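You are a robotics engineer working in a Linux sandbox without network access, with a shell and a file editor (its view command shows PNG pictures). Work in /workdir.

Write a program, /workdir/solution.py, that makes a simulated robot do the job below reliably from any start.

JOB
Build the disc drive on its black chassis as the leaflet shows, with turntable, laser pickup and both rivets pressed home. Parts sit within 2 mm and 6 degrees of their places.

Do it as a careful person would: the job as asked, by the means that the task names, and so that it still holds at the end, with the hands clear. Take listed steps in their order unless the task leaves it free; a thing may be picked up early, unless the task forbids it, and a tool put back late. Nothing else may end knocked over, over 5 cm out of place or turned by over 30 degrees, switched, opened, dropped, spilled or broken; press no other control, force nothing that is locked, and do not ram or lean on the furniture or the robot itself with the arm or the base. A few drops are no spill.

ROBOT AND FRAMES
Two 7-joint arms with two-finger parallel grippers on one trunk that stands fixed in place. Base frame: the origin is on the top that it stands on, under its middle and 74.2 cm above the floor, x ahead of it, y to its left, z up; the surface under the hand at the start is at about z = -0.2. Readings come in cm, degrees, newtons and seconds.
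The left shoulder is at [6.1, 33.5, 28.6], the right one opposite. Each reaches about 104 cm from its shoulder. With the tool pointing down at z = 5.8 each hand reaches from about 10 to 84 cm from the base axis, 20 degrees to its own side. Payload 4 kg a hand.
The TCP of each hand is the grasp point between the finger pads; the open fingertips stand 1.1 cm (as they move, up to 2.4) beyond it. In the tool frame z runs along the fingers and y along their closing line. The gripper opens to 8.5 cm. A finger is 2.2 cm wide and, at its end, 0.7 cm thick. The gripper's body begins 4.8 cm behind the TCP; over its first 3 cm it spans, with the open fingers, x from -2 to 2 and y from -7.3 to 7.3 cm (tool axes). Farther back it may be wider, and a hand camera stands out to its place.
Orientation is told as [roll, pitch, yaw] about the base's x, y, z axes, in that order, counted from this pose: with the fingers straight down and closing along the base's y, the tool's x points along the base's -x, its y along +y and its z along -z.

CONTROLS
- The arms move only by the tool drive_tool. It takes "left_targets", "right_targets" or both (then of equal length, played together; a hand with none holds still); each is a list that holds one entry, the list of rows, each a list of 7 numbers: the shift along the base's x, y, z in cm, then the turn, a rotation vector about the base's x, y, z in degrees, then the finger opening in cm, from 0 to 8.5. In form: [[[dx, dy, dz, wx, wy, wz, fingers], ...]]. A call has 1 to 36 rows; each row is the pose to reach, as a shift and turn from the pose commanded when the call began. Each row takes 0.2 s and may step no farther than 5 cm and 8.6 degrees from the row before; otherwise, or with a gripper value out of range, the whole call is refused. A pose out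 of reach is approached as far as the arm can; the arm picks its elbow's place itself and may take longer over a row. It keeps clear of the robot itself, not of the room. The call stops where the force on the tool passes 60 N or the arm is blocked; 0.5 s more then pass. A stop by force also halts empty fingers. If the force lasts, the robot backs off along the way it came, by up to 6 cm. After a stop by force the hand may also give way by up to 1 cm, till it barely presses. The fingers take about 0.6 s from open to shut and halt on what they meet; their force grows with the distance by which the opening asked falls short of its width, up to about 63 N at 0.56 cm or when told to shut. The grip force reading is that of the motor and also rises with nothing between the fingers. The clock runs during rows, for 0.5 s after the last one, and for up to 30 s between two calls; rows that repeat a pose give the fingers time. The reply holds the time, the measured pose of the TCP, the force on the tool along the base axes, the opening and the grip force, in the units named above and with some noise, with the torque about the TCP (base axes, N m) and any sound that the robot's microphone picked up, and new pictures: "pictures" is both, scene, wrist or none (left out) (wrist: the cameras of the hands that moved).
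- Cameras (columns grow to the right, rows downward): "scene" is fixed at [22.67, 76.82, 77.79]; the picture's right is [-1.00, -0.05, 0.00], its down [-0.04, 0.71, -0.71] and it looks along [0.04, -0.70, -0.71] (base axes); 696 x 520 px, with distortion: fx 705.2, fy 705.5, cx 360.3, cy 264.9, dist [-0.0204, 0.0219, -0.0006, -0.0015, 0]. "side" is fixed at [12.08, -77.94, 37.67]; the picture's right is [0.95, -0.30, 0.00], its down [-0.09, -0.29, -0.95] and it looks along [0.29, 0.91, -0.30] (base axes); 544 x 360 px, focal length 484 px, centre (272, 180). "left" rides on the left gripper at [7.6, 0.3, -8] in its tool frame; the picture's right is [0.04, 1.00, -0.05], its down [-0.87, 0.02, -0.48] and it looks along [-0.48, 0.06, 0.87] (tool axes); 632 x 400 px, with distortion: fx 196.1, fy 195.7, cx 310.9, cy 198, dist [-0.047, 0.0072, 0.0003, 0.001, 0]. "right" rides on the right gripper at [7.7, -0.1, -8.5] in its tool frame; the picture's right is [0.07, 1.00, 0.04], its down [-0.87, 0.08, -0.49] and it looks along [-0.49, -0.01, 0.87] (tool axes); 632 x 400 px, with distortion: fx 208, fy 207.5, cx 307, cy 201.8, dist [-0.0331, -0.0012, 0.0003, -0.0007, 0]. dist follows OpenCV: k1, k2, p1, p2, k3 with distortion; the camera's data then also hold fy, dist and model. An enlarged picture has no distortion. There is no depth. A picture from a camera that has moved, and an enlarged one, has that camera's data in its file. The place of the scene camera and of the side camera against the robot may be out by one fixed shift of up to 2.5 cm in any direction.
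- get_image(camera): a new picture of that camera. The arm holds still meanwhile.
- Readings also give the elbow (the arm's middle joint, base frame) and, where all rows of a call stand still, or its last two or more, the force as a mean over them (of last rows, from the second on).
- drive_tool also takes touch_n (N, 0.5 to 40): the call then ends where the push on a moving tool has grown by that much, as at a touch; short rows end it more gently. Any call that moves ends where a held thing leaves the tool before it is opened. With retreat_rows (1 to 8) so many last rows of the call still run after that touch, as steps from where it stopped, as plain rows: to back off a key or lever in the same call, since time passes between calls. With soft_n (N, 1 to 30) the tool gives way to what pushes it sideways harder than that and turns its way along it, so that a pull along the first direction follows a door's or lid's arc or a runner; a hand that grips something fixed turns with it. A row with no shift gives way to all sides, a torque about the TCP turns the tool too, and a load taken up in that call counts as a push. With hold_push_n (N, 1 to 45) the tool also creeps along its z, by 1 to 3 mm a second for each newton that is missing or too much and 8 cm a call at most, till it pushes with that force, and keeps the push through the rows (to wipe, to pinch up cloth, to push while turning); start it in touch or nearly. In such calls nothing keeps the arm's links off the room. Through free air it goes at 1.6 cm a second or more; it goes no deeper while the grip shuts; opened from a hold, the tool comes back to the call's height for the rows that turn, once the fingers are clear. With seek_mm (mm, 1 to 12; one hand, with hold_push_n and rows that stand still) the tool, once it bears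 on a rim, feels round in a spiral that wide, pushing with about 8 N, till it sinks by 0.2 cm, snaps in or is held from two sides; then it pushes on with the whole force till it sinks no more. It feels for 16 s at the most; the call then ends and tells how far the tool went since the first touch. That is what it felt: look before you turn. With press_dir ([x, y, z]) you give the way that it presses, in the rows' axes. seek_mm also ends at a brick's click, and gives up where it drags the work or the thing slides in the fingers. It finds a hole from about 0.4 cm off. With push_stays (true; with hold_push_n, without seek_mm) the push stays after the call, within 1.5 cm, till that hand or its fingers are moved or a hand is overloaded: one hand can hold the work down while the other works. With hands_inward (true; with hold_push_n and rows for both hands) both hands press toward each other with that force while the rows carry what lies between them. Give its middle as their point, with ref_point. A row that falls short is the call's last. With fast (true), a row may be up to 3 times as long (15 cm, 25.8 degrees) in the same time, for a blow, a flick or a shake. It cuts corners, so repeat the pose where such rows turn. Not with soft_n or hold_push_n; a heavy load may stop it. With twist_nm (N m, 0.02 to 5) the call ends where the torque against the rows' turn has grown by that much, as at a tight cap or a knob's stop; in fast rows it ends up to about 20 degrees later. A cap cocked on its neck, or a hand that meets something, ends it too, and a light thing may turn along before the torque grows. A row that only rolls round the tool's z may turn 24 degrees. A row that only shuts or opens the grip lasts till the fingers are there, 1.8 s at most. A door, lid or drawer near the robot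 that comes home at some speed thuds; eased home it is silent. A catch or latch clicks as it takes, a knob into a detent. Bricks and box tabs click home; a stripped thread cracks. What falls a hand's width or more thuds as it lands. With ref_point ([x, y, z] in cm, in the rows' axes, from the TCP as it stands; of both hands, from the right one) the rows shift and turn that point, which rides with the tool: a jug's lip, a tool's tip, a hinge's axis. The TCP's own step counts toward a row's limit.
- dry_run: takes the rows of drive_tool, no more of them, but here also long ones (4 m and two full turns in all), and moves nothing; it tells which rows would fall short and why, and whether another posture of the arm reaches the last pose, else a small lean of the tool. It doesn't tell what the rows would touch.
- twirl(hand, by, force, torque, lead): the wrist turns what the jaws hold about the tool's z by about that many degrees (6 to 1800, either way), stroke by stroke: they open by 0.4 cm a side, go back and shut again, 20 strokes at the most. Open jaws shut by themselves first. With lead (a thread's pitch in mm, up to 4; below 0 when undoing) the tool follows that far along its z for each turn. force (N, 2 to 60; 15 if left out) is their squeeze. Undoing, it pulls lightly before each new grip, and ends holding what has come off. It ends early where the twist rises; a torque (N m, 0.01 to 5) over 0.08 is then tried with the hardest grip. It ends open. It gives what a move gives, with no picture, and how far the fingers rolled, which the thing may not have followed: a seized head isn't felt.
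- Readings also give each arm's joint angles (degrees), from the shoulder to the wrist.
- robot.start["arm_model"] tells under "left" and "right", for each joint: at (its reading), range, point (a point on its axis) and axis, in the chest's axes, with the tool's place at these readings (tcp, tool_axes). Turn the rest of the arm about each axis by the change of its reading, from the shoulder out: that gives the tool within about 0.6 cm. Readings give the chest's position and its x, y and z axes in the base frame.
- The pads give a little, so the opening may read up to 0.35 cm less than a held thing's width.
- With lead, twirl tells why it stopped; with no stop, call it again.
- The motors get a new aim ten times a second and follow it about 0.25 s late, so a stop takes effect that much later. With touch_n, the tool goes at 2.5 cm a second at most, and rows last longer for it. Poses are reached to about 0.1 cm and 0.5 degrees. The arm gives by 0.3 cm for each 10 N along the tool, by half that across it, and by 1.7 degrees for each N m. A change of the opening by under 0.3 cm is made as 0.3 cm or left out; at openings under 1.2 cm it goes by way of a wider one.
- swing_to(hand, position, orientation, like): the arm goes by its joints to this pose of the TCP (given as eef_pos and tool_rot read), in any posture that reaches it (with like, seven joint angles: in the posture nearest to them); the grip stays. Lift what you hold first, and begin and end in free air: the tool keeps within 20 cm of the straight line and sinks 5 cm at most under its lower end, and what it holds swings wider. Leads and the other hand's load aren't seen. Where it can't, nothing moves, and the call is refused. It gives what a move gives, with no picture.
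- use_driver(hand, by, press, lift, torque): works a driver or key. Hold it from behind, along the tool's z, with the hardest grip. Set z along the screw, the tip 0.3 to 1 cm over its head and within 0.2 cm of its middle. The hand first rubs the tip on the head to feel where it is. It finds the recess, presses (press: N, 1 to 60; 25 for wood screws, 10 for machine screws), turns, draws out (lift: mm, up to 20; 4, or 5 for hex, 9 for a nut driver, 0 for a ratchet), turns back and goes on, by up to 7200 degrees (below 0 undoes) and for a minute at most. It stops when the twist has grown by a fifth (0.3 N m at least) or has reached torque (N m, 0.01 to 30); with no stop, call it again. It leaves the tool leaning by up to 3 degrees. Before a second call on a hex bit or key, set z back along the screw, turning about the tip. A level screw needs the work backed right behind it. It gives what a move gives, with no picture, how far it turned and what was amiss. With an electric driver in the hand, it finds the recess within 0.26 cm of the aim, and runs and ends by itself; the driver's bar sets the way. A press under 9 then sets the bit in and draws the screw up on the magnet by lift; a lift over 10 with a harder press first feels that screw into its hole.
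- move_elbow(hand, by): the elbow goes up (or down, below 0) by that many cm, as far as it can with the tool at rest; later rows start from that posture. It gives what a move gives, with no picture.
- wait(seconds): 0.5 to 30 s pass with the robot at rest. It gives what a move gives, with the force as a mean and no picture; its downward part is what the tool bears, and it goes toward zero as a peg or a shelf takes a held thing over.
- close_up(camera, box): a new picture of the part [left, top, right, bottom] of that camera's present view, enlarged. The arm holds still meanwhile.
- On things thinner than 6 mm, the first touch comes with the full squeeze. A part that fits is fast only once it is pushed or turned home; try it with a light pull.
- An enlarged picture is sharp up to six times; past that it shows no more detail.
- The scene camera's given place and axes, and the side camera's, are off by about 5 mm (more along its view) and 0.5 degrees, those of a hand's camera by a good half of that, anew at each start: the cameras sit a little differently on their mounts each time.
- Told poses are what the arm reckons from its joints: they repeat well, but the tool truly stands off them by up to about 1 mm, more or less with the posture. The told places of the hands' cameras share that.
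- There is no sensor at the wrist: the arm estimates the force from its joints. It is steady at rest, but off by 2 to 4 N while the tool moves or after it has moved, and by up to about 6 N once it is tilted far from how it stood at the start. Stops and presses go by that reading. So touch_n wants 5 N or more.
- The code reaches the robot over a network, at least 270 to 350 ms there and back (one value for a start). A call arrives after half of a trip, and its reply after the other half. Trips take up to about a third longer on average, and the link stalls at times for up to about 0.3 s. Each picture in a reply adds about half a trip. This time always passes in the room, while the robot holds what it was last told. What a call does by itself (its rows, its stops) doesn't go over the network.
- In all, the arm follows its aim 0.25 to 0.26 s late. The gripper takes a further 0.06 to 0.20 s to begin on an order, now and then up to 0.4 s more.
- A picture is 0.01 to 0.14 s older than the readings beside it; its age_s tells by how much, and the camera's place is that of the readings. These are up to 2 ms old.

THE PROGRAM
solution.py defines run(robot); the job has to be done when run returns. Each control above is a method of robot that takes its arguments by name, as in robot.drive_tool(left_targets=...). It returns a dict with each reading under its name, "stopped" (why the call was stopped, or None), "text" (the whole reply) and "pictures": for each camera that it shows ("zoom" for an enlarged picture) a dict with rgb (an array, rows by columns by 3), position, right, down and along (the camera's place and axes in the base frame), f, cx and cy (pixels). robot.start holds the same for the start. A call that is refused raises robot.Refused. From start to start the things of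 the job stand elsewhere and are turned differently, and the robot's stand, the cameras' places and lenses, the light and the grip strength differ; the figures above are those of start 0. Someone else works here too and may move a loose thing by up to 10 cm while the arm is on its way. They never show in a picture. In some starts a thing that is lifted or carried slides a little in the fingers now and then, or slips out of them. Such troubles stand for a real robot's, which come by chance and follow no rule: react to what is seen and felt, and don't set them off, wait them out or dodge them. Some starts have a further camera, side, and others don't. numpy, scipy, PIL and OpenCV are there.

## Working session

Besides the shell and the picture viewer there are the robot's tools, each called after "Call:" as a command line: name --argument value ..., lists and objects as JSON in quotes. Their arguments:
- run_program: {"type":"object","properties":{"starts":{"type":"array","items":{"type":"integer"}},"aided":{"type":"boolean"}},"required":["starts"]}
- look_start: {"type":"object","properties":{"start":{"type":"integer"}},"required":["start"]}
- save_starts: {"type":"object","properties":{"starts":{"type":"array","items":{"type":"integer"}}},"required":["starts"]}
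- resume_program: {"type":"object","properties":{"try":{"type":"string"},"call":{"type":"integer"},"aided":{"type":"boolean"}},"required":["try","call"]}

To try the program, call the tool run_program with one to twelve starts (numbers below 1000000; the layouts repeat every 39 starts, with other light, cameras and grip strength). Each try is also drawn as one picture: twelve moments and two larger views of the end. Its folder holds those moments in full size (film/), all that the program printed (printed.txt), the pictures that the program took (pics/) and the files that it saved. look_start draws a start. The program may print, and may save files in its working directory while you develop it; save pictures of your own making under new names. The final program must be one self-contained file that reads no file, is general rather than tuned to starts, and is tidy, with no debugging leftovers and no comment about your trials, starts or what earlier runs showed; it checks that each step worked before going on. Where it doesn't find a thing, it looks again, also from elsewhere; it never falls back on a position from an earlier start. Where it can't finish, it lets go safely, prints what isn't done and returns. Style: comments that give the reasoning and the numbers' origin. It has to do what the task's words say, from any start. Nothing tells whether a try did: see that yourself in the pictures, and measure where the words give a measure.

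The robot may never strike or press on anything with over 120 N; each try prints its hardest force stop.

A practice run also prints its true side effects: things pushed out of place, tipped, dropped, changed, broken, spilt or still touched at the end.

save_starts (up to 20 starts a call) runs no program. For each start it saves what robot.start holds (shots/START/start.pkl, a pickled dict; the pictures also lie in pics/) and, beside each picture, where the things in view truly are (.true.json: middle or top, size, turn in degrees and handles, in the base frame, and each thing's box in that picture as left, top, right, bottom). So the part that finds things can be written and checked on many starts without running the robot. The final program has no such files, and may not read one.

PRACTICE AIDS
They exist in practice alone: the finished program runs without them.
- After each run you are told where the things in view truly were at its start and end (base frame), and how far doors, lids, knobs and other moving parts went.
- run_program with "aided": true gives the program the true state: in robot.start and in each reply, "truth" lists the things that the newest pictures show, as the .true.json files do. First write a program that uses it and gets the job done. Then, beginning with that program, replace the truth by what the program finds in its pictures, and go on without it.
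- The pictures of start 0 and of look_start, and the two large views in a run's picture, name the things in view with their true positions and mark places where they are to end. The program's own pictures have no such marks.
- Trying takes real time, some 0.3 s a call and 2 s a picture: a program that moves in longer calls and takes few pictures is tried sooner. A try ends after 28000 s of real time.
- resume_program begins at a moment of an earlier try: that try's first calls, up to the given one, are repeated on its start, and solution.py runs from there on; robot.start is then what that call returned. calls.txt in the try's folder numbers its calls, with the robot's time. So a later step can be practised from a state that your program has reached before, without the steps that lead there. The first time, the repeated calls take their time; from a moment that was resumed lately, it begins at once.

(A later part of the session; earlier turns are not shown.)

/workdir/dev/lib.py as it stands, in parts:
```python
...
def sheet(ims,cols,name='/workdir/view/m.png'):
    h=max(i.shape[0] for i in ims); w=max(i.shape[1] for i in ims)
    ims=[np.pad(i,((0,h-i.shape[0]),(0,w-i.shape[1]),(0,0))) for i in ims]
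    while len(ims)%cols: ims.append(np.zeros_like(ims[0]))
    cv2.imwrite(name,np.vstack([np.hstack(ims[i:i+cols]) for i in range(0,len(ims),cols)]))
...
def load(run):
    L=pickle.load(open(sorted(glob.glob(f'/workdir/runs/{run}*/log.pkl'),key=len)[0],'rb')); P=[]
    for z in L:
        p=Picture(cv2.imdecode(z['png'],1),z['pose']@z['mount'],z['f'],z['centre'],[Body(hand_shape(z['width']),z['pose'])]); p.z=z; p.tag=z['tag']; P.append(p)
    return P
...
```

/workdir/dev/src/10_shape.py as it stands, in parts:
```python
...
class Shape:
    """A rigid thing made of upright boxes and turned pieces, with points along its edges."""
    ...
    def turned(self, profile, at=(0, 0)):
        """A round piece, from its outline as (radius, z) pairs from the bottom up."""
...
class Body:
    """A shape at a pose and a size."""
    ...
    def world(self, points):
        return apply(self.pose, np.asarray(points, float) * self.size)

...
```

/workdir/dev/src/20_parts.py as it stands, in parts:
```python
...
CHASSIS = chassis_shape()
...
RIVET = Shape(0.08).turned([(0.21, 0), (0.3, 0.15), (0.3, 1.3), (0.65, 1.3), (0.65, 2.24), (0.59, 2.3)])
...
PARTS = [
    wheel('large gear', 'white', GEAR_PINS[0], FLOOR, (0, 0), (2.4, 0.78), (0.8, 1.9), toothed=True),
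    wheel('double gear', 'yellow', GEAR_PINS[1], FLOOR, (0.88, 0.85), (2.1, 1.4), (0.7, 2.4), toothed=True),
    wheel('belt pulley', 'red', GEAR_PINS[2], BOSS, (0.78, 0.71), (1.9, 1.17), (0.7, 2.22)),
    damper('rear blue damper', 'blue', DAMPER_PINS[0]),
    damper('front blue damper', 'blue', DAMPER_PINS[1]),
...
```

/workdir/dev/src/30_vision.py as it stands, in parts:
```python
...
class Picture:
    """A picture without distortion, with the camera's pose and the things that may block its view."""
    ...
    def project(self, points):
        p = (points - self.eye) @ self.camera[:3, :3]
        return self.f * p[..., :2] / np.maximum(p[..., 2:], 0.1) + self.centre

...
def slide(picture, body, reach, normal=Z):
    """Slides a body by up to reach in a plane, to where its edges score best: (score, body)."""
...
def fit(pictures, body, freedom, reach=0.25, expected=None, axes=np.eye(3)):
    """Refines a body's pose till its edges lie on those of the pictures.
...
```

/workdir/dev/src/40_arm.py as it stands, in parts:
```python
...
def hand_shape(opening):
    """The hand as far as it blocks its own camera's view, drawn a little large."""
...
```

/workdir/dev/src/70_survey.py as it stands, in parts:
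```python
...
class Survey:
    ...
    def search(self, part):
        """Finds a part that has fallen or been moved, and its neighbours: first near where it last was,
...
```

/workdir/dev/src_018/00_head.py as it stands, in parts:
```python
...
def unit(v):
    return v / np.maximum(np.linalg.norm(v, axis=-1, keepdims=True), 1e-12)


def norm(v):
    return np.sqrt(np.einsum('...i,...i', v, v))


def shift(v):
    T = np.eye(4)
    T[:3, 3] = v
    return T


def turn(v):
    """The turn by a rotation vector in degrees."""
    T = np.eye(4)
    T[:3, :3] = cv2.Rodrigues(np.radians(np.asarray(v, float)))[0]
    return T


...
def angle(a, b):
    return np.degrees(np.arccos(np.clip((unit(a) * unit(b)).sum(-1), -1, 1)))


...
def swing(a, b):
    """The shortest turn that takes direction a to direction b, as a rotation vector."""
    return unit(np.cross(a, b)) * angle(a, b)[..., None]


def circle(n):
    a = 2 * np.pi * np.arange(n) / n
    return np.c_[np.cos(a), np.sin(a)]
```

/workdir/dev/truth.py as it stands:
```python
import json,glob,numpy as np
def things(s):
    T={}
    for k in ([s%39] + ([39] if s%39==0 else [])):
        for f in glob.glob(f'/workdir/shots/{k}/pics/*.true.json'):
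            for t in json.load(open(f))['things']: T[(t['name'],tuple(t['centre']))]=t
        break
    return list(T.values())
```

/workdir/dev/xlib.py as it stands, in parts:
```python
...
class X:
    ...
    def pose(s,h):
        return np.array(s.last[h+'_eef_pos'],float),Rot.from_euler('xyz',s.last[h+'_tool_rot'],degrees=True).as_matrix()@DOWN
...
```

View /workdir/view/m.png

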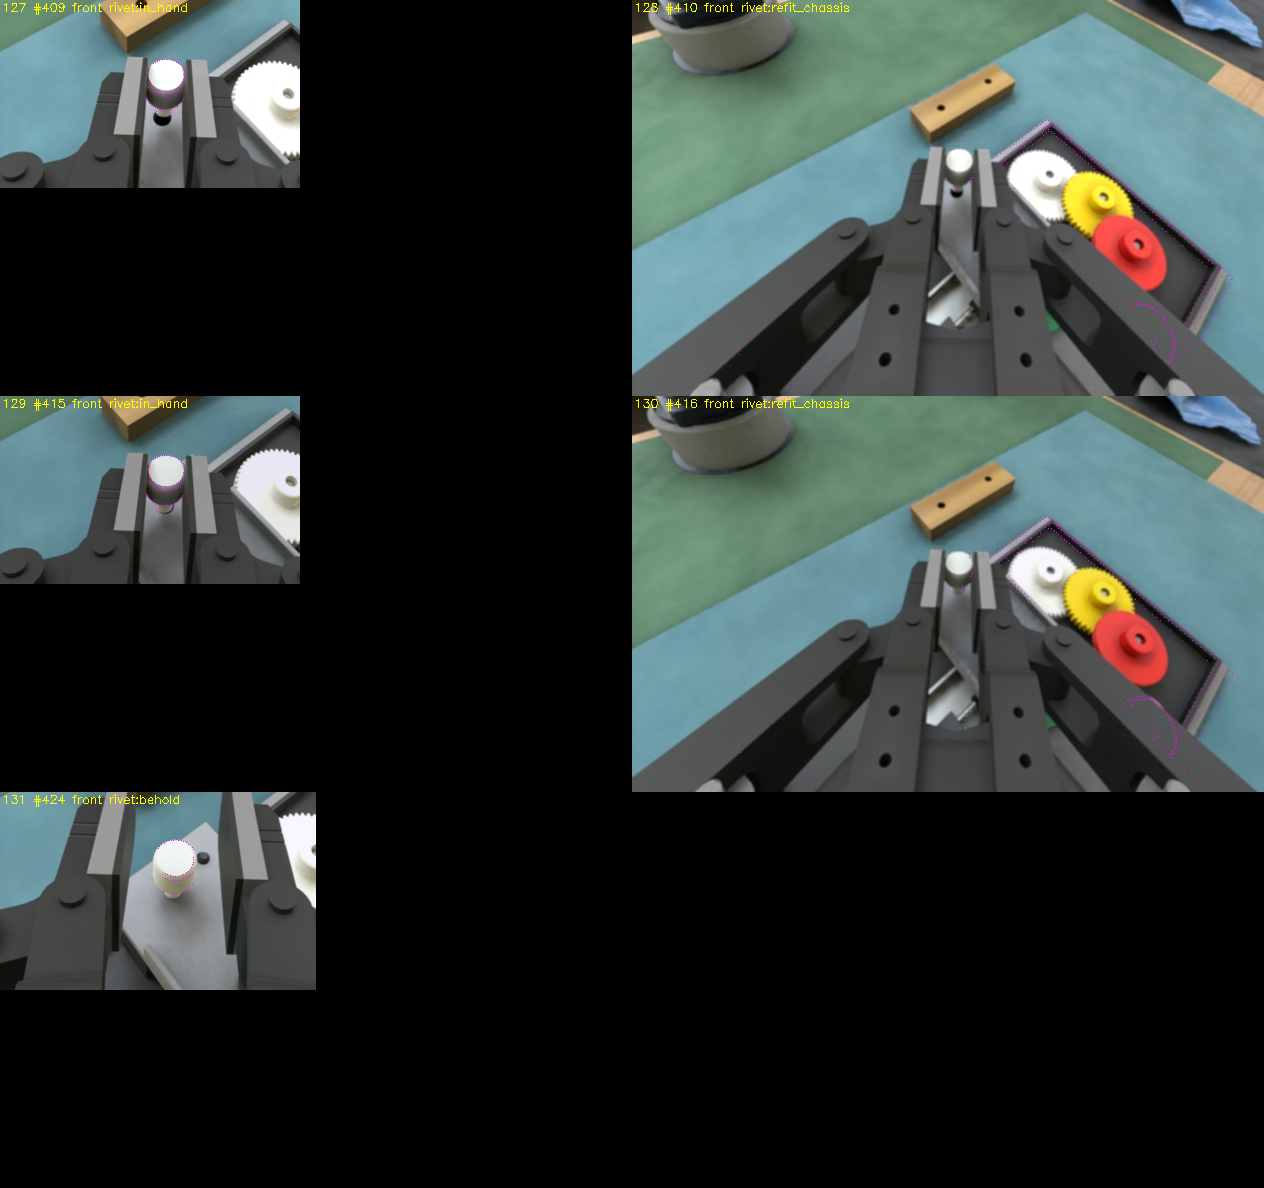

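```bash
cd /workdir && cat dev/src/30_vision.py; cat dev/lib.py dev/rivaim.py
```

```text
# ------------------------------------------------------------------------------------------------
# Pictures, and fitting models to them
# ------------------------------------------------------------------------------------------------

FINE = 30       # pixels to the cm beyond which faint edges drown in the grain
COARSE = 7.5    # pixels to the cm at which a gear's teeth, 0.27 apart, merge into a round edge


class Picture:
    """A picture without distortion, with the camera's pose and the things that may block its view."""

    def __init__(self, rgb, camera, f, centre, blockers=(), valid=1):
        self.rgb, self.camera, self.f, self.centre = rgb, camera, f, np.array(centre, float)
        self.blockers = list(blockers)
        self.valid = np.pad(np.ones(np.subtract(rgb.shape[:2], 4), np.uint8), 2) * valid

    @property
    def eye(self):
        return self.camera[:3, 3]

    def project(self, points):
        p = (points - self.eye) @ self.camera[:3, :3]
        return self.f * p[..., :2] / np.maximum(p[..., 2:], 0.1) + self.centre

    def rays(self, pixels):
        p = (np.asarray(pixels, float) - self.centre) / self.f
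        return p @ self.camera[:3, :2].T + self.camera[:3, 2]

    def on_plane(self, pixels, point, normal=Z):
        rays = self.rays(pixels)
        return self.eye + rays * np.asarray((point - self.eye) @ normal / (rays @ normal))[..., None]

    def pixels_per_cm(self, point):
        return self.f / max((point - self.eye) @ self.camera[:3, 2], 1.0)

    def contains(self, pixels):
        column, row = np.clip(np.rint(pixels).astype(int), 0, np.array(self.valid.shape[::-1]) - 1).T
        return self.valid[row, column] > 0

    def colour(self, pixels):
        """The median colour of these pixels."""
        column, row = np.clip(np.rint(pixels).astype(int), 0, np.array(self.valid.shape[::-1]) - 1).T
        return np.median(self.rgb[row, column], 0)

    def facing(self, point, radius, per_cm, normal=None):
        """The surroundings of a point at per_cm pixels to the cm, as if the camera had been turned to
        look squarely at a plane with this normal, or else straight at the point."""
        normal = unit(self.eye - point) if normal is None else normal
        camera = moved(self.camera, turned=swing(self.camera[:3, 2], -normal))
        p, half = apply(inv(camera), point), int(radius * per_cm)
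        f, centre = per_cm * p[2], half - per_cm * p[:2]
        warp = lens_matrix(f, centre) @ (inv(camera) @ self.camera)[:3, :3] @ inv(lens_matrix(self.f, self.centre))
        # Warping at a multiple of the size and averaging down keeps fine patterns from turning into noise.
        k = int(np.ceil(self.pixels_per_cm(point) / per_cm - 0.2)) or 1
        size = np.array([2 * half + 1] * 2)
        rgb = cv2.warpPerspective(self.rgb, lens_matrix(k, [(k - 1) / 2] * 2) @ warp, k * size,
                                  flags=cv2.INTER_CUBIC, borderMode=cv2.BORDER_REPLICATE)
        valid = cv2.warpPerspective(self.valid, warp, size, flags=cv2.INTER_NEAREST)
        return Picture(cv2.resize(rgb, size, interpolation=cv2.INTER_AREA), camera, f, centre, self.blockers, valid)

    def tensor(self):
        """For each pixel the squared colour gradient, and its direction as a doubled angle.

        The doubled angle makes dark-to-light and light-to-dark edges alike: with glare a grey part
        can be either against its ground. The unit is the weakest gradient that counts as an edge.
        """
        image = cv2.GaussianBlur(16 * np.sqrt(self.rgb.astype(np.float32) + 10), (0, 0), 0.8)
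        gx = cv2.Scharr(image, cv2.CV_32F, 1, 0, scale=1 / 32)
        gy = cv2.Scharr(image, cv2.CV_32F, 0, 1, scale=1 / 32)
        xx, yy, xy = (np.einsum('ijk,ijk->ij', a, b) * self.valid for a, b in ((gx, gx), (gy, gy), (gx, gy)))
        grain = np.percentile((xx + yy)[self.valid > 0][::7], 30) if self.valid.any() else 0
        return np.dstack([xx + yy, xx - yy, 2 * xy]) / np.float32(2.0 + 5 * min(grain, 4.0))

    def overlap(self, a, b):
        """Whether the balls round two bodies overlap in the picture."""
        sights = a.middle - self.eye, b.middle - self.eye
        return norm(unit(sights[0]) - unit(sights[1])) < a.radius / norm(sights[0]) + b.radius / norm(sights[1])

    def inset(self, body, pixels):
        """How many pixels deep these pixels lie inside the body's silhouette, drawn 160 steps wide."""
        pieces = [self.project(body.world(corners)) for corners in body.shape.pieces]
        low = np.concatenate(pieces).min(0)
        k = 160 / (np.concatenate(pieces) - low).max()
        mask = np.zeros((166, 166), np.uint8)
        for corners in pieces:
            cv2.fillConvexPoly(mask, cv2.convexHull(np.rint((corners - low) * k + 3).astype(np.int32)), 1)
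        column, row = np.clip(np.rint((pixels - low) * k + 3), 0, 165).astype(int).T
        return (cv2.distanceTransform(mask, cv2.DIST_L2, 3)[row, column] - 2.5) / k

    def outline(self, body):
        """The body's edges as this picture should show them: points, their pixels and normals, and
        which of them lie on the silhouette. Edges too close together to be told apart count once."""
        eye = body.local(self.eye)
        points, tangents = body.shape.edges(eye)
        per_cm = self.pixels_per_cm(body.middle)
        if body.shape.toothed and per_cm > 1.3 * COARSE:    # only the hub has smooth edges
            hub = norm(points[:, :2]) < body.shape.cones[-1, 2] + 0.01
            points, tangents = points[hub], tangents[hub]
        world = body.world(points)
        pixels = self.project(world)
        inset = self.inset(body, pixels)
        keep = np.flatnonzero(self.contains(pixels) & ((inset <= 0) | (inset > 2)))
        keep = keep[~body.shape.hides(points[keep], eye)]
        for other in self.blockers:
            if self.overlap(body, other):
                keep = keep[~other.hides(world[keep], self.eye, grow=-0.08)]
        keep = keep[np.argsort(inset[keep])]
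        cells = pixels[keep] // max(body.shape.spacing * per_cm, 1.5)
        keep = keep[np.unique(cells @ (1, 9999), return_index=True)[1]]
        along = unit(self.project(world[keep] + 0.01 * tangents[keep] @ body.pose[:3, :3].T) - pixels[keep])
        return world[keep], pixels[keep], np.c_[-along[:, 1], along[:, 0]], inset[keep] <= 0

    def edges_across(self, pixels, normals, reach):
        """Edges met along each normal: their offsets in pixels and their strengths from 0 to 1."""
        steps = np.arange(-reach - 1, reach + 2, dtype=np.float32)
        where = (pixels[:, None] + steps[:, None] * normals[:, None]).astype(np.float32)
        t = cv2.remap(self.tensor, where, None, cv2.INTER_CUBIC)
        cos2, sin2 = doubled(normals).T
        aligned = t[..., 1] * cos2[:, None] + t[..., 2] * sin2[:, None]
        slope = np.sqrt(np.maximum(t[..., 0] + aligned, 0))
        a, b, c = slope[:, :-2], slope[:, 1:-1], slope[:, 2:]
        strength = np.clip(aligned / (abs(t[..., 0]) + 1), 0, 1)[:, 1:-1] ** 2 * ((b > a) & (b >= c))
        return steps[1:-1] + np.clip((c - a) / (2 * np.maximum(2 * b - a - c, 1e-6)), -0.5, 0.5), strength


def lens_matrix(f, centre):
    return np.array([[f, 0, centre[0]], [0, f, centre[1]], [0, 0, 1.0]])


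def doubled(normals):
    return np.c_[normals[:, 0] ** 2 - normals[:, 1] ** 2, 2 * normals[:, 0] * normals[:, 1]]


def stakes(outer):
    """What an edge point loses if it isn't seen; it wins 1 if it is. Inner edges often don't show."""
    return np.where(outer, 1.2, 0.3)


def slide(picture, body, reach, normal=Z):
    """Slides a body by up to reach in a plane, to where its edges score best: (score, body)."""
    _, pixels, normals, outer = picture.outline(body)
    if len(pixels) < 12:
        return -np.inf, body
    r = int(reach * picture.pixels_per_cm(body.middle)) + 1
    pixels = np.rint(pixels).astype(int)
    low, high = pixels.min(0), pixels.max(0) + 1
    template = np.zeros((*(high - low)[::-1], 2), np.float32)
    template[pixels[:, 1] - low[1], pixels[:, 0] - low[0]] = doubled(normals) * (1 + stakes(outer))[:, None]
    t = cv2.copyMakeBorder(picture.tensor, r, r, r, r, cv2.BORDER_CONSTANT)[low[1]:high[1] + 2 * r, low[0]:high[0] + 2 * r]
    _, best, _, where = cv2.minMaxLoc(cv2.matchTemplate(t[..., 1:] / (t[..., :1] + 4), template, cv2.TM_CCORR))
    middle = body.middle
    to = picture.on_plane(picture.project(middle) + where - r, middle, normal)
    # A rough pose misses many edges by a pixel or two, so it stakes only half.
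    return best - stakes(outer).sum() / 2, body.at(moved(body.pose, to - middle))


class Fit:
    """A body laid over pictures. match is the share of its edges that they show, rim the share of its
    silhouette; score also grows with how much of the pictures it explains."""

    def __init__(self, body, shown=np.zeros(0), outer=np.zeros(0, bool)):
        self.body = body
        self.match = shown.sum() / max(len(shown), 1)
        self.rim = shown[outer].sum() / max(outer.sum(), 1)
        self.score = (shown - (1 - shown) * stakes(outer)).sum()


def fit(pictures, body, freedom, reach=0.25, expected=None, axes=np.eye(3)):
    """Refines a body's pose till its edges lie on those of the pictures.

    freedom gives the standard deviations of the shift and turn from the expected pose, along axes.
    Each edge point looks for its edge within a distance that shrinks from reach to about a pixel.
    """
    expected = body.pose if expected is None else expected
    root = np.kron(np.eye(2), axes) / np.asarray(freedom, float)
    prior = root @ root.T
    if body.shape.toothed:
        pictures = pictures + [picture.facing(body.middle, body.radius + 2, COARSE) for picture in pictures]
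    for reaches in ((reach, 0.7 * reach, 0.5 * reach), (0.35 * reach, 0.25 * reach, 0.18 * reach), (0.12 * reach, 0, 0)):
        views, outers = [], []
        for picture in pictures:
            world, pixels, normals, outer = picture.outline(body)
            if len(world) < 12:
                continue
            outers.append(outer)
            per_cm = picture.pixels_per_cm(body.middle)
            # How far each edge point moves along its normal, in pixels, per cm and per degree.
            depth = (world - picture.eye) @ picture.camera[:3, 2]
            lean = ((pixels - picture.centre) * normals).sum(1)
            slope = np.c_[picture.f * normals, -lean] @ picture.camera[:3, :3].T / depth[:, None]
            jacobian = np.c_[slope, np.radians(np.cross(world - body.pose[:3, 3], slope))]
            views.append((per_cm, jacobian, *picture.edges_across(pixels, normals, int(2 * reaches[0] * per_cm) + 3)))
        if not views:
            return Fit(body)
        step, drift = np.zeros(6), change(expected, body.pose)
        for r in reaches:
            information, pull, shown = np.zeros((6, 6)), np.zeros(6), []
            for per_cm, jacobian, offsets, strength in views:
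                width = max(r * per_cm, 0.015 * per_cm, 1.0)
                weights = strength * np.exp(-0.5 * ((offsets - (jacobian @ step)[:, None]) / width) ** 2)
                best = (np.arange(len(weights)), weights.argmax(1))
                shown.append(weights[best])
                # Neighbouring points share their errors, so a picture counts as 40 readings at most.
                w = weights[best] * min(1.0, 40 / len(weights)) / (0.5 * width) ** 2
                information += (jacobian.T * w) @ jacobian
                pull += (jacobian.T * w) @ offsets[best]
            step = np.linalg.solve(information + prior, pull - prior @ drift)
        body = body.at(moved(body.pose, step[:3], step[3:]))
    return Fit(body, np.concatenate(shown), np.concatenate(outers))


def passes_for(rgb, colour):
    hue, saturation, _ = colorsys.rgb_to_hsv(*rgb)
    middle, stray, palest, deepest = COLOURS[colour]
    return abs(wrap(360 * hue - middle)) <= stray and palest <= saturation <= deepest


def spots(picture, radius):
    """Patches of about this radius (in pixels) that differ from what lies round them.

    The contrast is the second weakest of twelve directions, so edges and cables don't count, while
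    a rivet's head does in spite of its shank.
    """
    image = cv2.GaussianBlur(np.sqrt(picture.rgb.astype(np.float32) + 10), (0, 0), radius / 3)
    steps = np.array([image - cv2.warpAffine(image, np.c_[np.eye(2), way], image.shape[1::-1],
                                             borderMode=cv2.BORDER_REPLICATE) for way in 1.7 * radius * circle(12)])
    contrast = np.sort((steps * unit(steps.mean(0))).sum(3), 0)[1]
    peaks = (contrast > 1.0) & (contrast == cv2.dilate(contrast, np.ones((2 * int(radius) + 1,) * 2, np.uint8)))
    return list(np.argwhere(peaks)[:, ::-1])


def attitudes(shape, any_way):
    """Turns that cover the ways a shape may lie, closely enough for fit() to take over.
    Unless any_way is set, a flat part is taken to lie face up, or tilted over an edge at most."""
    if shape.round:
        rings = [(0, 1), (25, 6), (55, 10), (90, 18), (120, 12), (155, 6), (180, 1)]
        rings = rings[:4 if shape.twofold else 7 if any_way or shape is RIVET else 2]
        return [turn(360 * i / n * Z) @ turn(tilt * Y) for tilt, n in rings for i in range(n)]
    small = shape.radius < 3
    faces = [0 * X, 180 * X] + [90 * X, -90 * X, 90 * Y, -90 * Y] * small
    return [turn(yaw * Z) @ turn(face) for face in faces[:None if any_way else 1]
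            for yaw in range(0, 180 if shape.twofold else 360, 15 if small else 5)]


def best_of(fits):
    return max(fits, key=lambda found: found.score)


def refit(picture, expected, freedom, rises, axes=np.eye(3)):
    """The best Fit of a body near its expected pose, looked for at each of these heights above it."""
    rough = [fit([picture], expected.at(moved(expected.pose, rise * Z)), freedom, reach, expected.pose, axes).body
             for rise in rises for reach in (0.2, 0.45)]
    return best_of(fit([picture], body, freedom, 0.12, expected.pose, axes) for body in rough)


def home_in(pictures, body, freedom):
    return fit(pictures, fit(pictures, body, freedom, 0.4).body, freedom, 0.2)


def triangulate(first, second, body, freedom):
    """The Fit to two pictures of a body whose distance the first left in doubt. Told poses are out by
    up to 0.1 cm, so the second camera is shifted till the two lines of sight meet."""
    sight = unit(body.middle - first.eye)
    seen = best_of(home_in([second], body.at(moved(body.pose, farther * sight)), freedom) for farther in (0, -0.9, 0.9)).body
    other = unit(seen.middle - second.eye)
    across = unit(np.cross(sight, other))
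    farther, nearer, gap = np.linalg.lstsq(np.c_[sight, other, across], seen.middle - body.middle, rcond=0.02)[0]
    second.camera = moved(second.camera, -np.clip(gap, -0.25, 0.25) * across)
    return best_of(fit([first, second], guess.at(moved(guess.pose, body.middle + farther * sight - guess.middle)), freedom, 0.2)
                   for guess in (body, seen, body.levelled()))


def recognise(picture, shape, size, foot, reach, any_way=False):
    """The best Fit of a shape that lies within reach of foot, a point on the ground."""
    span = size * shape.radius
    view = picture.facing(foot, reach + span + 1, np.clip(19 / span, 6, 14), Z)
    tries = []
    for attitude in attitudes(shape, any_way):
        body = Body(shape, attitude, size)
        middle = picture.on_plane(picture.project(foot), foot + (body.middle[2] - body.lowest) * Z)
        tries.append(slide(view, body.at(moved(attitude, middle - body.middle)), reach))
    tries.sort(key=lambda entry: -entry[0])
    freedom = (1, 1, 0.35, 15, 15, 15) if span < 4 else (1, 1, 0.3, 3, 3, 5)
    best = best_of(fit([picture], body, freedom, 0.3) for _, body in tries[:6 if any_way else 3])
    return fit([picture], best.body, freedom, 0.15)


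def locate(picture, guess, reach, per_cm, normal=Z):
    """Fits a body whose turn is about known, but whose place may be off by reach in any direction."""
    view = picture.facing(guess.middle, guess.radius + reach, per_cm, normal)
    sight = unit(picture.eye - guess.middle)
    tries = sorted((slide(view, guess.at(moved(guess.pose, nearer * sight)), reach, normal)
                    for nearer in np.linspace(-reach, reach, 9)), key=lambda entry: -entry[0])
    best = best_of(fit([picture], body, (1, 1, 1, 0.3, 0.3, 1), 2.2 / per_cm) for _, body in tries[:2])
    return fit([picture], best.body, (1, 1, 1, 1, 1, 1), 1.1 / per_cm)
# dev loader: everything from src + helpers
import glob,pickle,sys,os,time,json
for _f in sorted(glob.glob('/workdir/dev/src/*.py')): exec(compile(open(_f).read(),_f,'exec'))
np.set_printoptions(precision=2,suppress=True,linewidth=170)
sys.path.insert(0,'/workdir/dev')
from truth import things
def cam_of(z):
    T=np.eye(4); U,_,V=np.linalg.svd(np.c_[z['right'],z['down'],z['along']]); T[:3,:3]=U@V; T[:3,3]=z['position']; return T
def pic_of(z): return Picture(z['rgb'],cam_of(z),z['f'],(z['cx']-0.5,z['cy']-0.5))
def draw(p,bodies,k=1,label='',crop=None):
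    im=cv2.resize(np.ascontiguousarray(p.rgb[...,::-1]),None,fx=k,fy=k,interpolation=cv2.INTER_CUBIC); allp=[]
    for i,b in enumerate(bodies):
        px=p.outline(b)[1]; px=(px+.5)*k-.5; allp.append(px)
        for u in np.rint(px).astype(int): im[u[1],u[0]]=[(255,0,255),(0,0,255),(255,255,0),(0,255,255)][i%4]
    if crop is not None and len(allp) and len(allp[0]):
        a=np.concatenate(allp); lo=np.maximum(a.min(0)-crop,0).astype(int); hi=(a.max(0)+crop).astype(int); im=im[lo[1]:hi[1],lo[0]:hi[0]].copy()
    cv2.putText(im,label,(2,11),0,0.4,(255,0,255),1); return im
def sheet(ims,cols,name='/workdir/view/m.png'):
    h=max(i.shape[0] for i in ims); w=max(i.shape[1] for i in ims)
    ims=[np.pad(i,((0,h-i.shape[0]),(0,w-i.shape[1]),(0,0))) for i in ims]
    while len(ims)%cols: ims.append(np.zeros_like(ims[0]))
    cv2.imwrite(name,np.vstack([np.hstack(ims[i:i+cols]) for i in range(0,len(ims),cols)]))
def tri(ps,us):
    A=np.zeros((3,3));b=np.zeros(3)
    for p,u in zip(ps,us):
        d=unit(p.rays(u)); M=np.eye(3)-np.outer(d,d); A+=M; b+=M@p.eye
    return np.linalg.solve(A,b)
if os.path.exists('/workdir/view/m.png'): os.remove('/workdir/view/m.png')
def load(run):
    L=pickle.load(open(sorted(glob.glob(f'/workdir/runs/{run}*/log.pkl'),key=len)[0],'rb')); P=[]
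    for z in L:
        p=Picture(cv2.imdecode(z['png'],1),z['pose']@z['mount'],z['f'],z['centre'],[Body(hand_shape(z['width']),z['pose'])]); p.z=z; p.tag=z['tag']; P.append(p)
    return P
RUNS=sorted(os.path.basename(os.path.dirname(f)) for f in glob.glob('/workdir/runs/00[89]*/log.pkl'))
def start_of(run): return int(run.split('start')[1])
def true_chassis(s):
    t=[t for t in things(s) if t['name']=='drive chassis'][0]
    return Body(CHASSIS,shift([*t['centre'][:2],t['foot_top_z'][0]])@turn(t['yaw']*Z),t['size'][0]/22.4)
def calibrated(r):
    c=pickle.load(open('/workdir/dev/cal.pkl','rb'))[r]; P=load(r); ch=Body(CHASSIS,c['pose'],c['size'])
    for p in P: p.camera=p.z['pose']@c[p.z['side']]
    W={}
    for p in P:
        if p.tag=='cal':
            u=p.project(ch.world([(x,y,1.1) for x in range(1,7) for y in range(-2,3)])).astype(int); c=np.median(p.rgb[u[:,1],u[:,0]],0); W.setdefault(p.z['side'],[]).append(c/c.mean())
    for p in P: w=np.mean(W[p.z['side']],0); p.rgb=np.clip(p.rgb*w.max()/w,0,255).astype(np.uint8)
    return P,ch
exec(open('dev/lib.py').read())
ims=[]
for a in sys.argv[2:]:
    run,calls=a.split(':'); P=load(run); calls=list(map(int,calls.split(',')))
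    for i,p in enumerate(P):
        if 'rivet:refit' in p.tag and any(abs(p.z['n']-c)<=9 for c in calls):
            q=P[i-1]; ch=Body(CHASSIS,*p.z['bodies'][0]); rv=Body(RIVET,*q.z['bodies'][0])
            hole=np.array((PARTS[-2] if 'rear' in p.tag else PARTS[-1]).seat)+(0,0,1.3); k=4
            im=cv2.resize((255*(q.rgb[...,::-1]/255)**0.6).astype(np.uint8),None,fx=k,fy=k,interpolation=cv2.INTER_CUBIC)
            ring=q.project(ch.world(hole+np.c_[0.335*circle(24),[0]*24])); q.blockers=[]; px=q.outline(rv)[1]
            for pts,c in((ring,(0,255,255)),(px,(255,0,255))):
                for u in np.rint((pts+.5)*k-.5).astype(int): im[u[1]:u[1]+2,u[0]:u[0]+2]=c
            m=((np.r_[ring,px].min(0)+np.r_[ring,px].max(0))/2*k).astype(int); im=np.pad(im,((300,300),(300,300),(0,0)))[m[1]+300-200:m[1]+300+200,m[0]+300-110:m[0]+300+110].copy()
            cv2.putText(im,'%s #%d'%(run[-3:],p.z['n']),(2,11),0,0.4,(0,255,255),1); ims.append(im)
sheet(ims,int(sys.argv[1]))
```

```bash
cd /workdir && cat dev/src/10_shape.py
```

```text
# ------------------------------------------------------------------------------------------------
# Solid models
# ------------------------------------------------------------------------------------------------

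class Shape:
    """A rigid thing made of upright boxes and turned pieces, with points along its edges."""

    def __init__(self, spacing, toothed=False, twofold=False):
        self.spacing = spacing
        self.toothed = toothed
        self.twofold = twofold              # looks the same after half a turn (a round shape: end over end)
        self.boxes = np.zeros((0, 6))       # lower corner, upper corner
        self.cones = np.zeros((0, 6))       # x, y, lower radius, upper radius, lower z, upper z
        self.points = np.zeros((0, 3))
        self.tangents = np.zeros((0, 3))

    def line(self, a, b):
        points, tangents = self._along(np.array(a, float), np.array(b, float))
        self.points, self.tangents = np.r_[self.points, points], np.r_[self.tangents, tangents]
        return self

    def _along(self, a, b):
        """Long edges get fewer points to the cm, lest they outvote the small features that pin a pose down."""
        n = max(1, int(min(norm(b - a), np.sqrt(2 * norm(b - a))) / self.spacing))
        return a + np.outer((np.arange(n) + 0.5) / n, b - a), np.tile(unit(b - a), (n, 1))

    def ring(self, r, z, at=(0, 0)):
        a = np.linspace(0, 2 * np.pi, max(12, int(2 * np.pi * r / self.spacing)), endpoint=False)
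        self.points = np.r_[self.points, np.c_[at[0] + r * np.cos(a), at[1] + r * np.sin(a), z + 0 * a]]
        self.tangents = np.r_[self.tangents, np.c_[-np.sin(a), np.cos(a), 0 * a]]
        return self

    def rectangle(self, xs, ys, z):
        for x in xs:
            self.line((x, ys[0], z), (x, ys[1], z))
        for y in ys:
            self.line((xs[0], y, z), (xs[1], y, z))
        return self

    def box(self, xs, ys, zs, edges=True):
        self.boxes = np.r_[self.boxes, [[min(xs), min(ys), min(zs), max(xs), max(ys), max(zs)]]]
        if edges:
            for z in zs:
                self.rectangle(xs, ys, z)
            for x, y in itertools.product(xs, ys):
                self.line((x, y, zs[0]), (x, y, zs[1]))
        return self

    def turned(self, profile, at=(0, 0)):
        """A round piece, from its outline as (radius, z) pairs from the bottom up."""
        for (r0, z0), (r1, z1) in zip(profile, profile[1:]):
            if z1 > z0:
                self.cones = np.r_[self.cones, [[*at, r0, r1, z0, z1]]]
        for r, z in profile:
            self.ring(r, z, at)
        return self

    def joined(self, other, at):
        both = Shape(self.spacing)
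        both.boxes = np.r_[self.boxes, other.boxes + (*at, *at)]
        both.cones = np.r_[self.cones, other.cones + (at[0], at[1], 0, 0, at[2], at[2])]
        both.points, both.tangents = np.r_[self.points, other.points + at], np.r_[self.tangents, other.tangents]
        return both

    def edges(self, eye):
        """Points and tangents of all edges, with the flanks of the round pieces as seen from eye."""
        points, tangents = [self.points], [self.tangents]
        for x, y, r0, r1, z0, z1 in self.cones:
            far = np.hypot(eye[0] - x, eye[1] - y)
            cosine = (r0 + (r1 - r0) * (eye[2] - z0) / (z1 - z0)) / max(far, 1e-6)
            if abs(cosine) < 1 and z1 - z0 > 0.15:
                for a in np.arctan2(eye[1] - y, eye[0] - x) + np.array([-1, 1]) * np.arccos(cosine):
                    out = np.array([np.cos(a), np.sin(a), 0])
                    p, t = self._along((x, y, z0) + r0 * out, (x, y, z1) + r1 * out)
                    points.append(p)
                    tangents.append(t)
        return np.concatenate(points), np.concatenate(tangents)

    def hides(self, points, eye, grow=-0.02):
        """Which points the solid hides from eye. It is shrunk a little, so that its own edges show."""
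        p = points[:, None]
        d = eye - p
        d = np.where(abs(d) < 1e-9, 1e-9, d)
        a, b = (self.boxes[:, :3] - grow - p) / d, (self.boxes[:, 3:] + grow - p) / d
        enter, leave = np.minimum(a, b).max(2), np.maximum(a, b).min(2)
        hidden = (np.maximum(enter, 0) < np.minimum(leave, 1)).any(1)

        c = self.cones
        off = p[..., :2] - c[:, :2]
        dd, od = (d[..., :2] ** 2).sum(2), (off * d[..., :2]).sum(2)
        root = np.sqrt(np.maximum(od ** 2 - dd * ((off ** 2).sum(2) - (c[:, 2:4].min(1) + grow) ** 2), 0))
        a, b = (c[:, 4] - grow - p[..., 2]) / d[..., 2], (c[:, 5] + grow - p[..., 2]) / d[..., 2]
        enter = np.maximum((-od - root) / dd, np.minimum(a, b))
        leave = np.minimum((-od + root) / dd, np.maximum(a, b))
        return hidden | (np.maximum(enter, 0) < np.minimum(leave, 1)).any(1)

    def distance(self, points):
        """The signed distance of points from the solid."""
        p, b, c = points.T.copy()[:, None], self.boxes.T[..., None], self.cones.T[..., None]
        best = np.full(len(points), np.inf)
        for out in (np.maximum(b[:3] - p, p - b[3:]),
                    np.array([np.hypot(*(p[:2] - c[:2])) - c[2:4].max(0), np.maximum(c[4] - p[2], p[2] - c[5])])):
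            each = np.sqrt((np.maximum(out, 0) ** 2).sum(0)) + np.minimum(out.max(0), 0)
            best = np.minimum(best, each.min(0, initial=np.inf))
        return best

    @property
    def round(self):
        return not len(self.boxes)

    def pieces(self):
        """The corners of each convex piece."""
        return ([np.array(list(itertools.product(*zip(box[:3], box[3:])))) for box in self.boxes]
                + [np.c_[(x, y) + np.r_[r0 * circle(32), r1 * circle(32)], np.repeat((z0, z1), 32)]
                   for x, y, r0, r1, z0, z1 in self.cones])

    def bounds(self):
        corners = np.concatenate(self.pieces)
        return corners.min(0), corners.max(0)

    def radius(self):
        return float(norm(self.points - np.mean(self.bounds, 0)).max() + self.spacing)


class Body:
    """A shape at a pose and a size."""

    def __init__(self, shape, pose, size=1.0):
        self.shape, self.pose, self.size = shape, pose, size

    def at(self, pose):
        return Body(self.shape, pose, self.size)

    def scaled(self, factor, eye):
        """A larger or smaller body that looks just the same from eye."""
        return Body(self.shape, moved(self.pose, (factor - 1) * (self.pose[:3, 3] - eye)), self.size * factor)

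    def levelled(self):
        """The body turned about its middle till its axis points straight up or down."""
        upright = turn(swing(self.axis, np.copysign(1, self.axis[2]) * Z))
        return self.at(shift(self.middle) @ upright @ shift(-self.middle) @ self.pose)

    def world(self, points):
        return apply(self.pose, np.asarray(points, float) * self.size)

    def local(self, points):
        return (points - self.pose[:3, 3]) @ self.pose[:3, :3] / self.size

    def middle(self):
        return self.world(np.mean(self.shape.bounds, 0))

    @property
    def radius(self):
        return self.size * self.shape.radius

    @property
    def axis(self):
        return self.pose[:3, 2]

    @property
    def lowest(self):
        return self.world(self.shape.points)[:, 2].min()

    def hides(self, points, eye, grow=-0.02):
        return self.shape.hides(self.local(points), self.local(eye), grow)

    def distance(self, points, far=np.inf):
        """Signed distances; points more than far outside the bounds get a quick lower limit."""
        p = self.local(points)
        low, high = self.shape.bounds
        out = functools.reduce(np.maximum, np.maximum(low - p, p - high).T) * self.size
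        near = out < far
        if near.any():
            out[near] = self.shape.distance(p[near]) * self.size
        return out
```

```bash
cd /workdir && cat > dev/holes.py <<'E'
exec(open('dev/lib.py').read())
# collects rivet hover pictures: (run, in_hand picture, chassis before, chassis after)
D=[]
for r in sorted(glob.glob('runs/01[689]_*')):
    run=os.path.basename(r)
    if not os.path.exists(r+'/log.pkl'): continue
    L=pickle.load(open(r+'/log.pkl','rb')); base={}; last=None
    for i,z in enumerate(L):
        if 'refit' in z['tag']:
            if 'rivet' in z['tag']:
                first=not any('refit' in y['tag'] for y in L[i-3:i-1])
                D.append(dict(run=run,q=L[i-1],p=z,base=base.get(z['side'],last),before=last,first=first))
            else: base[z['side']]=z['bodies'][0]
            last=z['bodies'][0]
pickle.dump(D,open('dev/holes.pkl','wb')); print(len(D),sum(d['first'] for d in D))
E
python dev/holes.py; cat > dev/holeview.py <<'E'
exec(open('dev/lib.py').read())
D=[d for d in pickle.load(open('dev/holes.pkl','rb')) if d['first']]; ims=[]
def pic(z): 
    p=Picture(cv2.imdecode(z['png'],1),z['pose']@z['mount'],z['f'],z['centre'],[Body(hand_shape(z['width']),z['pose'])]); p.z=z; return p
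D.sort(key=lambda d:-angle(d['q']['pose'][:3,2],-Z))
for d in D[::2]:
    q=pic(d['q']); rv=Body(RIVET,*q.z['bodies'][0]); k=2
    hole=np.array((PARTS[-2] if 'rear' in q.z['tag'] else PARTS[-1]).seat)+(0,0,1.3)
    im=cv2.resize((255*(q.rgb[...,::-1]/255)**0.6).astype(np.uint8),None,fx=k,fy=k,interpolation=cv2.INTER_CUBIC)
    for b,c in (d['base'],(0,255,255)),(d['p']['bodies'][0],(255,0,255)):
        ring=q.project(Body(CHASSIS,*b).world(hole+np.c_[0.335*circle(20),[0]*20]))
        for u in np.rint((ring+.5)*k-.5).astype(int): im[u[1]:u[1]+1,u[0]:u[0]+1]=c
    m=((ring.mean(0)+q.project(rv.middle))/2*k).astype(int); im=np.pad(im,((300,300),(300,300),(0,0)))[m[1]+300-115:m[1]+300+105,m[0]+300-60:m[0]+300+60].copy()
    cv2.putText(im,'%s#%d %d'%(d['run'][9:],q.z['n'],angle(q.z['pose'][:3,2],-Z)),(2,11),0,0.36,(0,0,255),1); ims.append(im)
sheet(ims,11)
E
python dev/holeview.py
```

```text
88 66
```

View /workdir/view/m.png

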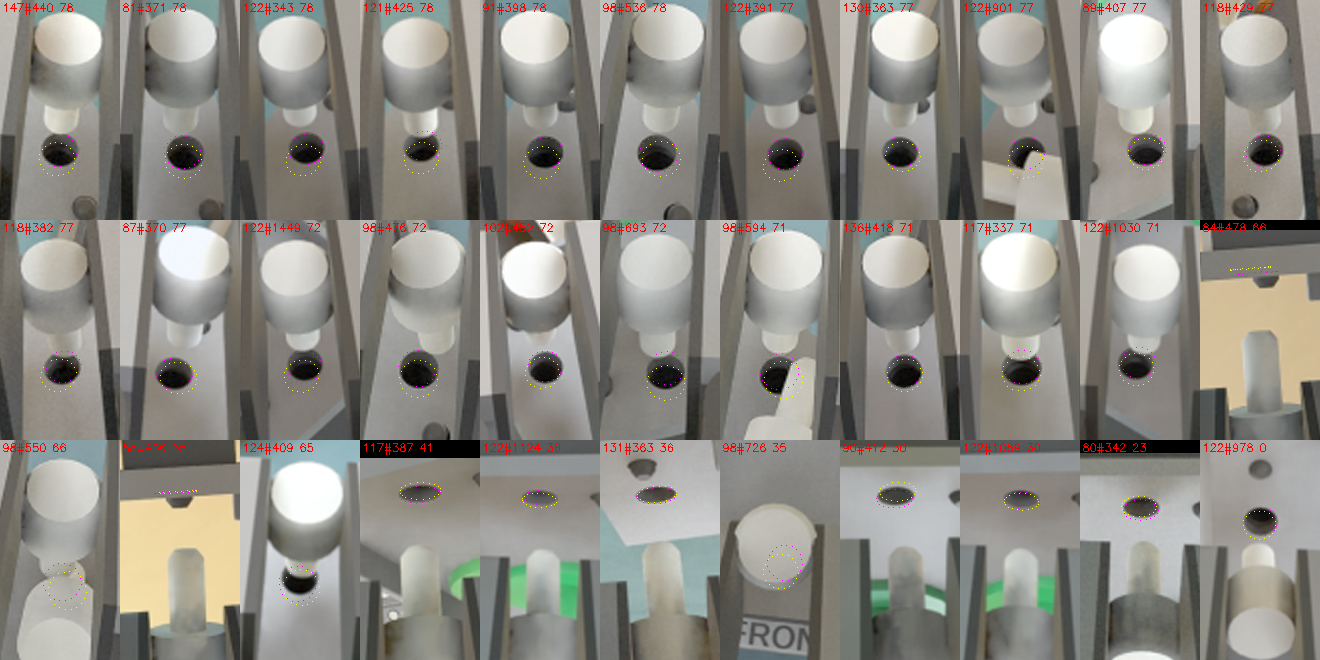

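```bash
cd /workdir && cat > dev/holefit.py <<'E'
exec(open('dev/lib.py').read())
D=[d for d in pickle.load(open('dev/holes.pkl','rb')) if d['first']]; ims=[]
def pic(z): 
    p=Picture(cv2.imdecode(z['png'],1),z['pose']@z['mount'],z['f'],z['centre'],[Body(hand_shape(z['width']),z['pose'])]); p.z=z; return p
D.sort(key=lambda d:-angle(d['q']['pose'][:3,2],-Z))
HOLE=Shape(0.04).turned([(0.335,-0.01),(0.335,0)])
import re
for d in D:
    if d['run'].endswith('122') and d['q']['n']>1000: continue
    q=pic(d['q']); rv=Body(RIVET,*q.z['bodies'][0]); 
    hole=np.array((PARTS[-2] if 'rear' in q.z['tag'] else PARTS[-1]).seat)+(0,0,1.3)
    b,a=Body(CHASSIS,*d['base']),Body(CHASSIS,*d['p']['bodies'][0]); q.blockers.append(rv)
    ray=unit(b.world(hole)-q.eye); h=unit(ray*(1,1,0)); A=np.array([h,np.cross(Z,h),Z])
    g=Body(HOLE,b.pose@shift(hole*b.size),b.size)
    f=fit([q],slide(q,g,0.5,ray)[1],(0.1,0.1,0.001,0.01,0.01,0.01),0.1,axes=turn(swing(Z,-ray))[:3,:3])
    res=f.body.middle-a.world(hole); res-=ray*(res@ray)
    txt=open('runs/%s/log.txt'%d['run'],errors='ignore').read(); m=re.search(r'  #%d .*?\ndown \[([^\]]*)\] entry ([\d.]+)'%(q.z['n']+2),txt,re.S)
    print(d['run'][9:],q.z['n'],'lean %d gl %d'%(angle(q.z['pose'][:3,2],-Z),angle(ray,-Z)),'wide',A@(a.world(hole)-b.world(hole)),'hole',A@(f.body.middle-g.middle),'m %.2f s %d'%(f.match,f.score),'res %.2f'%norm(res),'in %.2f'%(float(m.group(2))-float(m.group(1).split(',')[2])) if m else '')
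E
python dev/holefit.py
```

```text
147 440 lean 78 gl 31 wide [ 0.15 -0.02  0.04] hole [0. 0. 0.] m 0.00 s 0 res 0.15 in 0.49
122 949 lean 78 gl 31 wide [ 0.08 -0.08  0.12] hole [0. 0. 0.] m 0.00 s 0 res 0.15 in 0.34
81 371 lean 78 gl 32 wide [0.15 0.02 0.06] hole [0. 0. 0.] m 0.00 s 0 res 0.16 in 0.62
98 441 lean 78 gl 32 wide [0.09 0.06 0.02] hole [0. 0. 0.] m 0.00 s 0 res 0.11 in 0.21
122 343 lean 78 gl 32 wide [ 0.14 -0.08  0.11] hole [0. 0. 0.] m 0.00 s 0 res 0.20 in 0.32
98 449 lean 78 gl 32 wide [0.17 0.08 0.04] hole [0. 0. 0.] m 0.00 s 0 res 0.18 in 0.49
121 425 lean 78 gl 33 wide [ 0.19 -0.07  0.07] hole [0. 0. 0.] m 0.00 s 0 res 0.21 in 0.62
122 480 lean 78 gl 30 wide [ 0.11 -0.06  0.16] hole [0. 0. 0.] m 0.00 s 0 res 0.18 in 0.35
91 398 lean 78 gl 33 wide [ 0.12 -0.07  0.09] hole [0. 0. 0.] m 0.00 s 0 res 0.17 in 0.45
84 429 lean 78 gl 32 wide [0.09 0.08 0.07] hole [0. 0. 0.] m 0.00 s 0 res 0.14 in 0.76
98 536 lean 78 gl 31 wide [0.06 0.05 0.03] hole [0. 0. 0.] m 0.00 s 0 res 0.09 in 0.29
136 357 lean 78 gl 35 wide [ 0.04 -0.01  0.05] hole [0. 0. 0.] m 0.00 s 0 res 0.07 in 0.48
122 391 lean 77 gl 31 wide [ 0.14 -0.11  0.13] hole [0. 0. 0.] m 0.00 s 0 res 0.22 in 0.35
136 562 lean 77 gl 31 wide [ 0.07 -0.07  0.1 ] hole [0. 0. 0.] m 0.00 s 0 res 0.14 in 0.21
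130 363 lean 77 gl 34 wide [0.07 0.05 0.02] hole [0. 0. 0.] m 0.00 s 0 res 0.09 in 0.39
79 448 lean 77 gl 32 wide [ 0.11  0.03 -0.01] hole [0. 0. 0.] m 0.00 s 0 res 0.10 in 0.60
122 901 lean 77 gl 30 wide [ 0.09 -0.05  0.15] hole [0. 0. 0.] m 0.00 s 0 res 0.16 in 0.37
125 414 lean 77 gl 31 wide [ 0.01 -0.05  0.13] hole [0. 0. 0.] m 0.00 s 0 res 0.09 in 0.84
89 407 lean 77 gl 33 wide [ 0.05 -0.03  0.07] hole [0. 0. 0.] m 0.00 s 0 res 0.09 in 0.83
79 496 lean 77 gl 32 wide [0.1  0.05 0.07] hole [0. 0. 0.] m 0.00 s 0 res 0.13 in 0.53
118 429 lean 77 gl 31 wide [ 0.08 -0.05  0.02] hole [0. 0. 0.] m 0.00 s 0 res 0.09 in 0.61
81 406 lean 77 gl 32 wide [0.1  0.06 0.1 ] hole [0. 0. 0.] m 0.00 s 0 res 0.15 in 0.66
118 382 lean 77 gl 31 wide [ 0.14 -0.12  0.03] hole [0. 0. 0.] m 0.00 s 0 res 0.18 in 0.80
88 358 lean 77 gl 32 wide [0.07 0.01 0.04] hole [0. 0. 0.] m 0.00 s 0 res 0.08 in 0.66
87 370 lean 77 gl 33 wide [0.03 0.09 0.05] hole [0. 0. 0.] m 0.00 s 0 res 0.11 in 0.35
121 453 lean 72 gl 28 wide [ 0.15 -0.09  0.13] hole [0. 0. 0.] m 0.00 s 0 res 0.22 in 0.67
98 476 lean 72 gl 26 wide [0.17 0.04 0.05] hole [0. 0. 0.] m 0.00 s 0 res 0.18 in 0.41
125 359 lean 72 gl 28 wide [ 0.08 -0.05  0.02] hole [0. 0. 0.] m 0.00 s 0 res 0.10 in -0.21
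102 452 lean 72 gl 29 wide [ 0.11 -0.06  0.03] hole [0. 0. 0.] m 0.00 s 0 res 0.12 in -0.07
124 351 lean 72 gl 28 wide [ 0.25 -0.1   0.  ] hole [0. 0. 0.] m 0.00 s 0 res 0.24 in 0.02
98 693 lean 72 gl 28 wide [0.23 0.   0.11] hole [0. 0. 0.] m 0.00 s 0 res 0.26 in 0.43
136 456 lean 72 gl 27 wide [-0.11 -0.04  0.35] hole [0. 0. 0.] m 0.00 s 0 res 0.08 in 0.33
98 594 lean 71 gl 26 wide [0.1  0.08 0.09] hole [0. 0. 0.] m 0.00 s 0 res 0.15 in 0.50
130 397 lean 71 gl 29 wide [ 0.17 -0.    0.07] hole [0. 0. 0.] m 0.00 s 0 res 0.19 in 0.34
136 418 lean 71 gl 29 wide [0.07 0.01 0.02] hole [0. 0. 0.] m 0.00 s 0 res 0.08 in 0.47
147 483 lean 71 gl 28 wide [0.06 0.08 0.02] hole [0. 0. 0.] m 0.00 s 0 res 0.11 in 0.06
117 337 lean 71 gl 29 wide [ 0.13 -0.03  0.03] hole [0. 0. 0.] m 0.00 s 0 res 0.13 in 0.79
131 426 lean 71 gl 27 wide [ 0.03  0.01 -0.02] hole [0. 0. 0.] m 0.00 s 0 res 0.02 in 0.18
136 500 lean 66 gl 23 wide [-0.11 -0.04  0.35] hole [0. 0. 0.] m 0.00 s 0 res 0.06 in 0.40
84 478 lean 66 gl 91 wide [0.07 0.12 0.08] hole [-0.   -0.44  0.14] m 0.91 s 12 res 0.56 in 0.51
91 430 lean 66 gl 92 wide [0.13 0.04 0.13] hole [ 0.01 -0.01 -0.23] m 0.94 s 12 res 0.36 in 0.38
98 550 lean 66 gl 22 wide [0.1  0.11 0.09] hole [0. 0. 0.] m 0.00 s 0 res 0.17 in 0.23
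102 543 lean 66 gl 90 wide [0.1  0.03 0.01] hole [ 0.01  0.49 -0.42] m 0.91 s 12 res 0.64 in 0.37
88 406 lean 65 gl 91 wide [ 0.1  -0.02  0.01] hole [ 0.01 -0.43 -0.39] m 0.98 s 18 res 0.57 in 0.52
89 360 lean 65 gl 90 wide [ 0.11  0.02 -0.01] hole [ 0.    0.44 -0.44] m 0.97 s 14 res 0.61 in 0.64
124 409 lean 65 gl 23 wide [-0.    0.08  0.15] hole [0. 0. 0.] m 0.00 s 0 res 0.10 in 0.16
117 387 lean 41 gl 65 wide [ 0.07 -0.01  0.05] hole [ 0.02 -0.01  0.05] m 0.95 s 24 res 0.02 in 0.46
80 388 lean 36 gl 65 wide [0.11 0.04 0.03] hole [0.02 0.01 0.04] m 0.97 s 25 res 0.05 in 0.50
87 494 lean 36 gl 64 wide [-0.05 -0.05  0.09] hole [ 0.01 -0.01  0.03] m 0.97 s 24 res 0.05 in -0.29
131 363 lean 36 gl 66 wide [ 0.07 -0.01 -0.01] hole [ 0.01 -0.02  0.01] m 0.96 s 23 res 0.01 in 0.37
98 726 lean 35 gl 2 wide [ 0.01 -0.18  0.04] hole [0. 0. 0.] m 0.00 s 0 res 0.18 in 0.35
90 471 lean 35 gl 64 wide [ 0.1   0.02 -0.01] hole [ 0.01 -0.01  0.02] m 0.92 s 22 res 0.03 in 0.38
90 412 lean 30 gl 59 wide [ 0.09 -0.06  0.09] hole [ 0.04 -0.04  0.07] m 0.93 s 29 res 0.05 in 0.42
80 342 lean 23 gl 54 wide [0.09 0.03 0.01] hole [0.01 0.05 0.02] m 0.95 s 30 res 0.05 in 0.52
131 389 lean 18 gl 46 wide [ 0.08 -0.02 -0.02] hole [ 0.01 -0.04  0.01] m 0.97 s 35 res 0.04 in 0.74
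122 978 lean 0 gl 32 wide [-0.07  0.02 -0.02] hole [-0.05  0.02 -0.03] m 0.96 s 34 res 0.00 in 0.13
124 455 lean 0 gl 31 wide [-0.13  0.01 -0.29] hole [-0.21  0.01 -0.13] m 0.93 s 31 res 0.01 in 0.74
```

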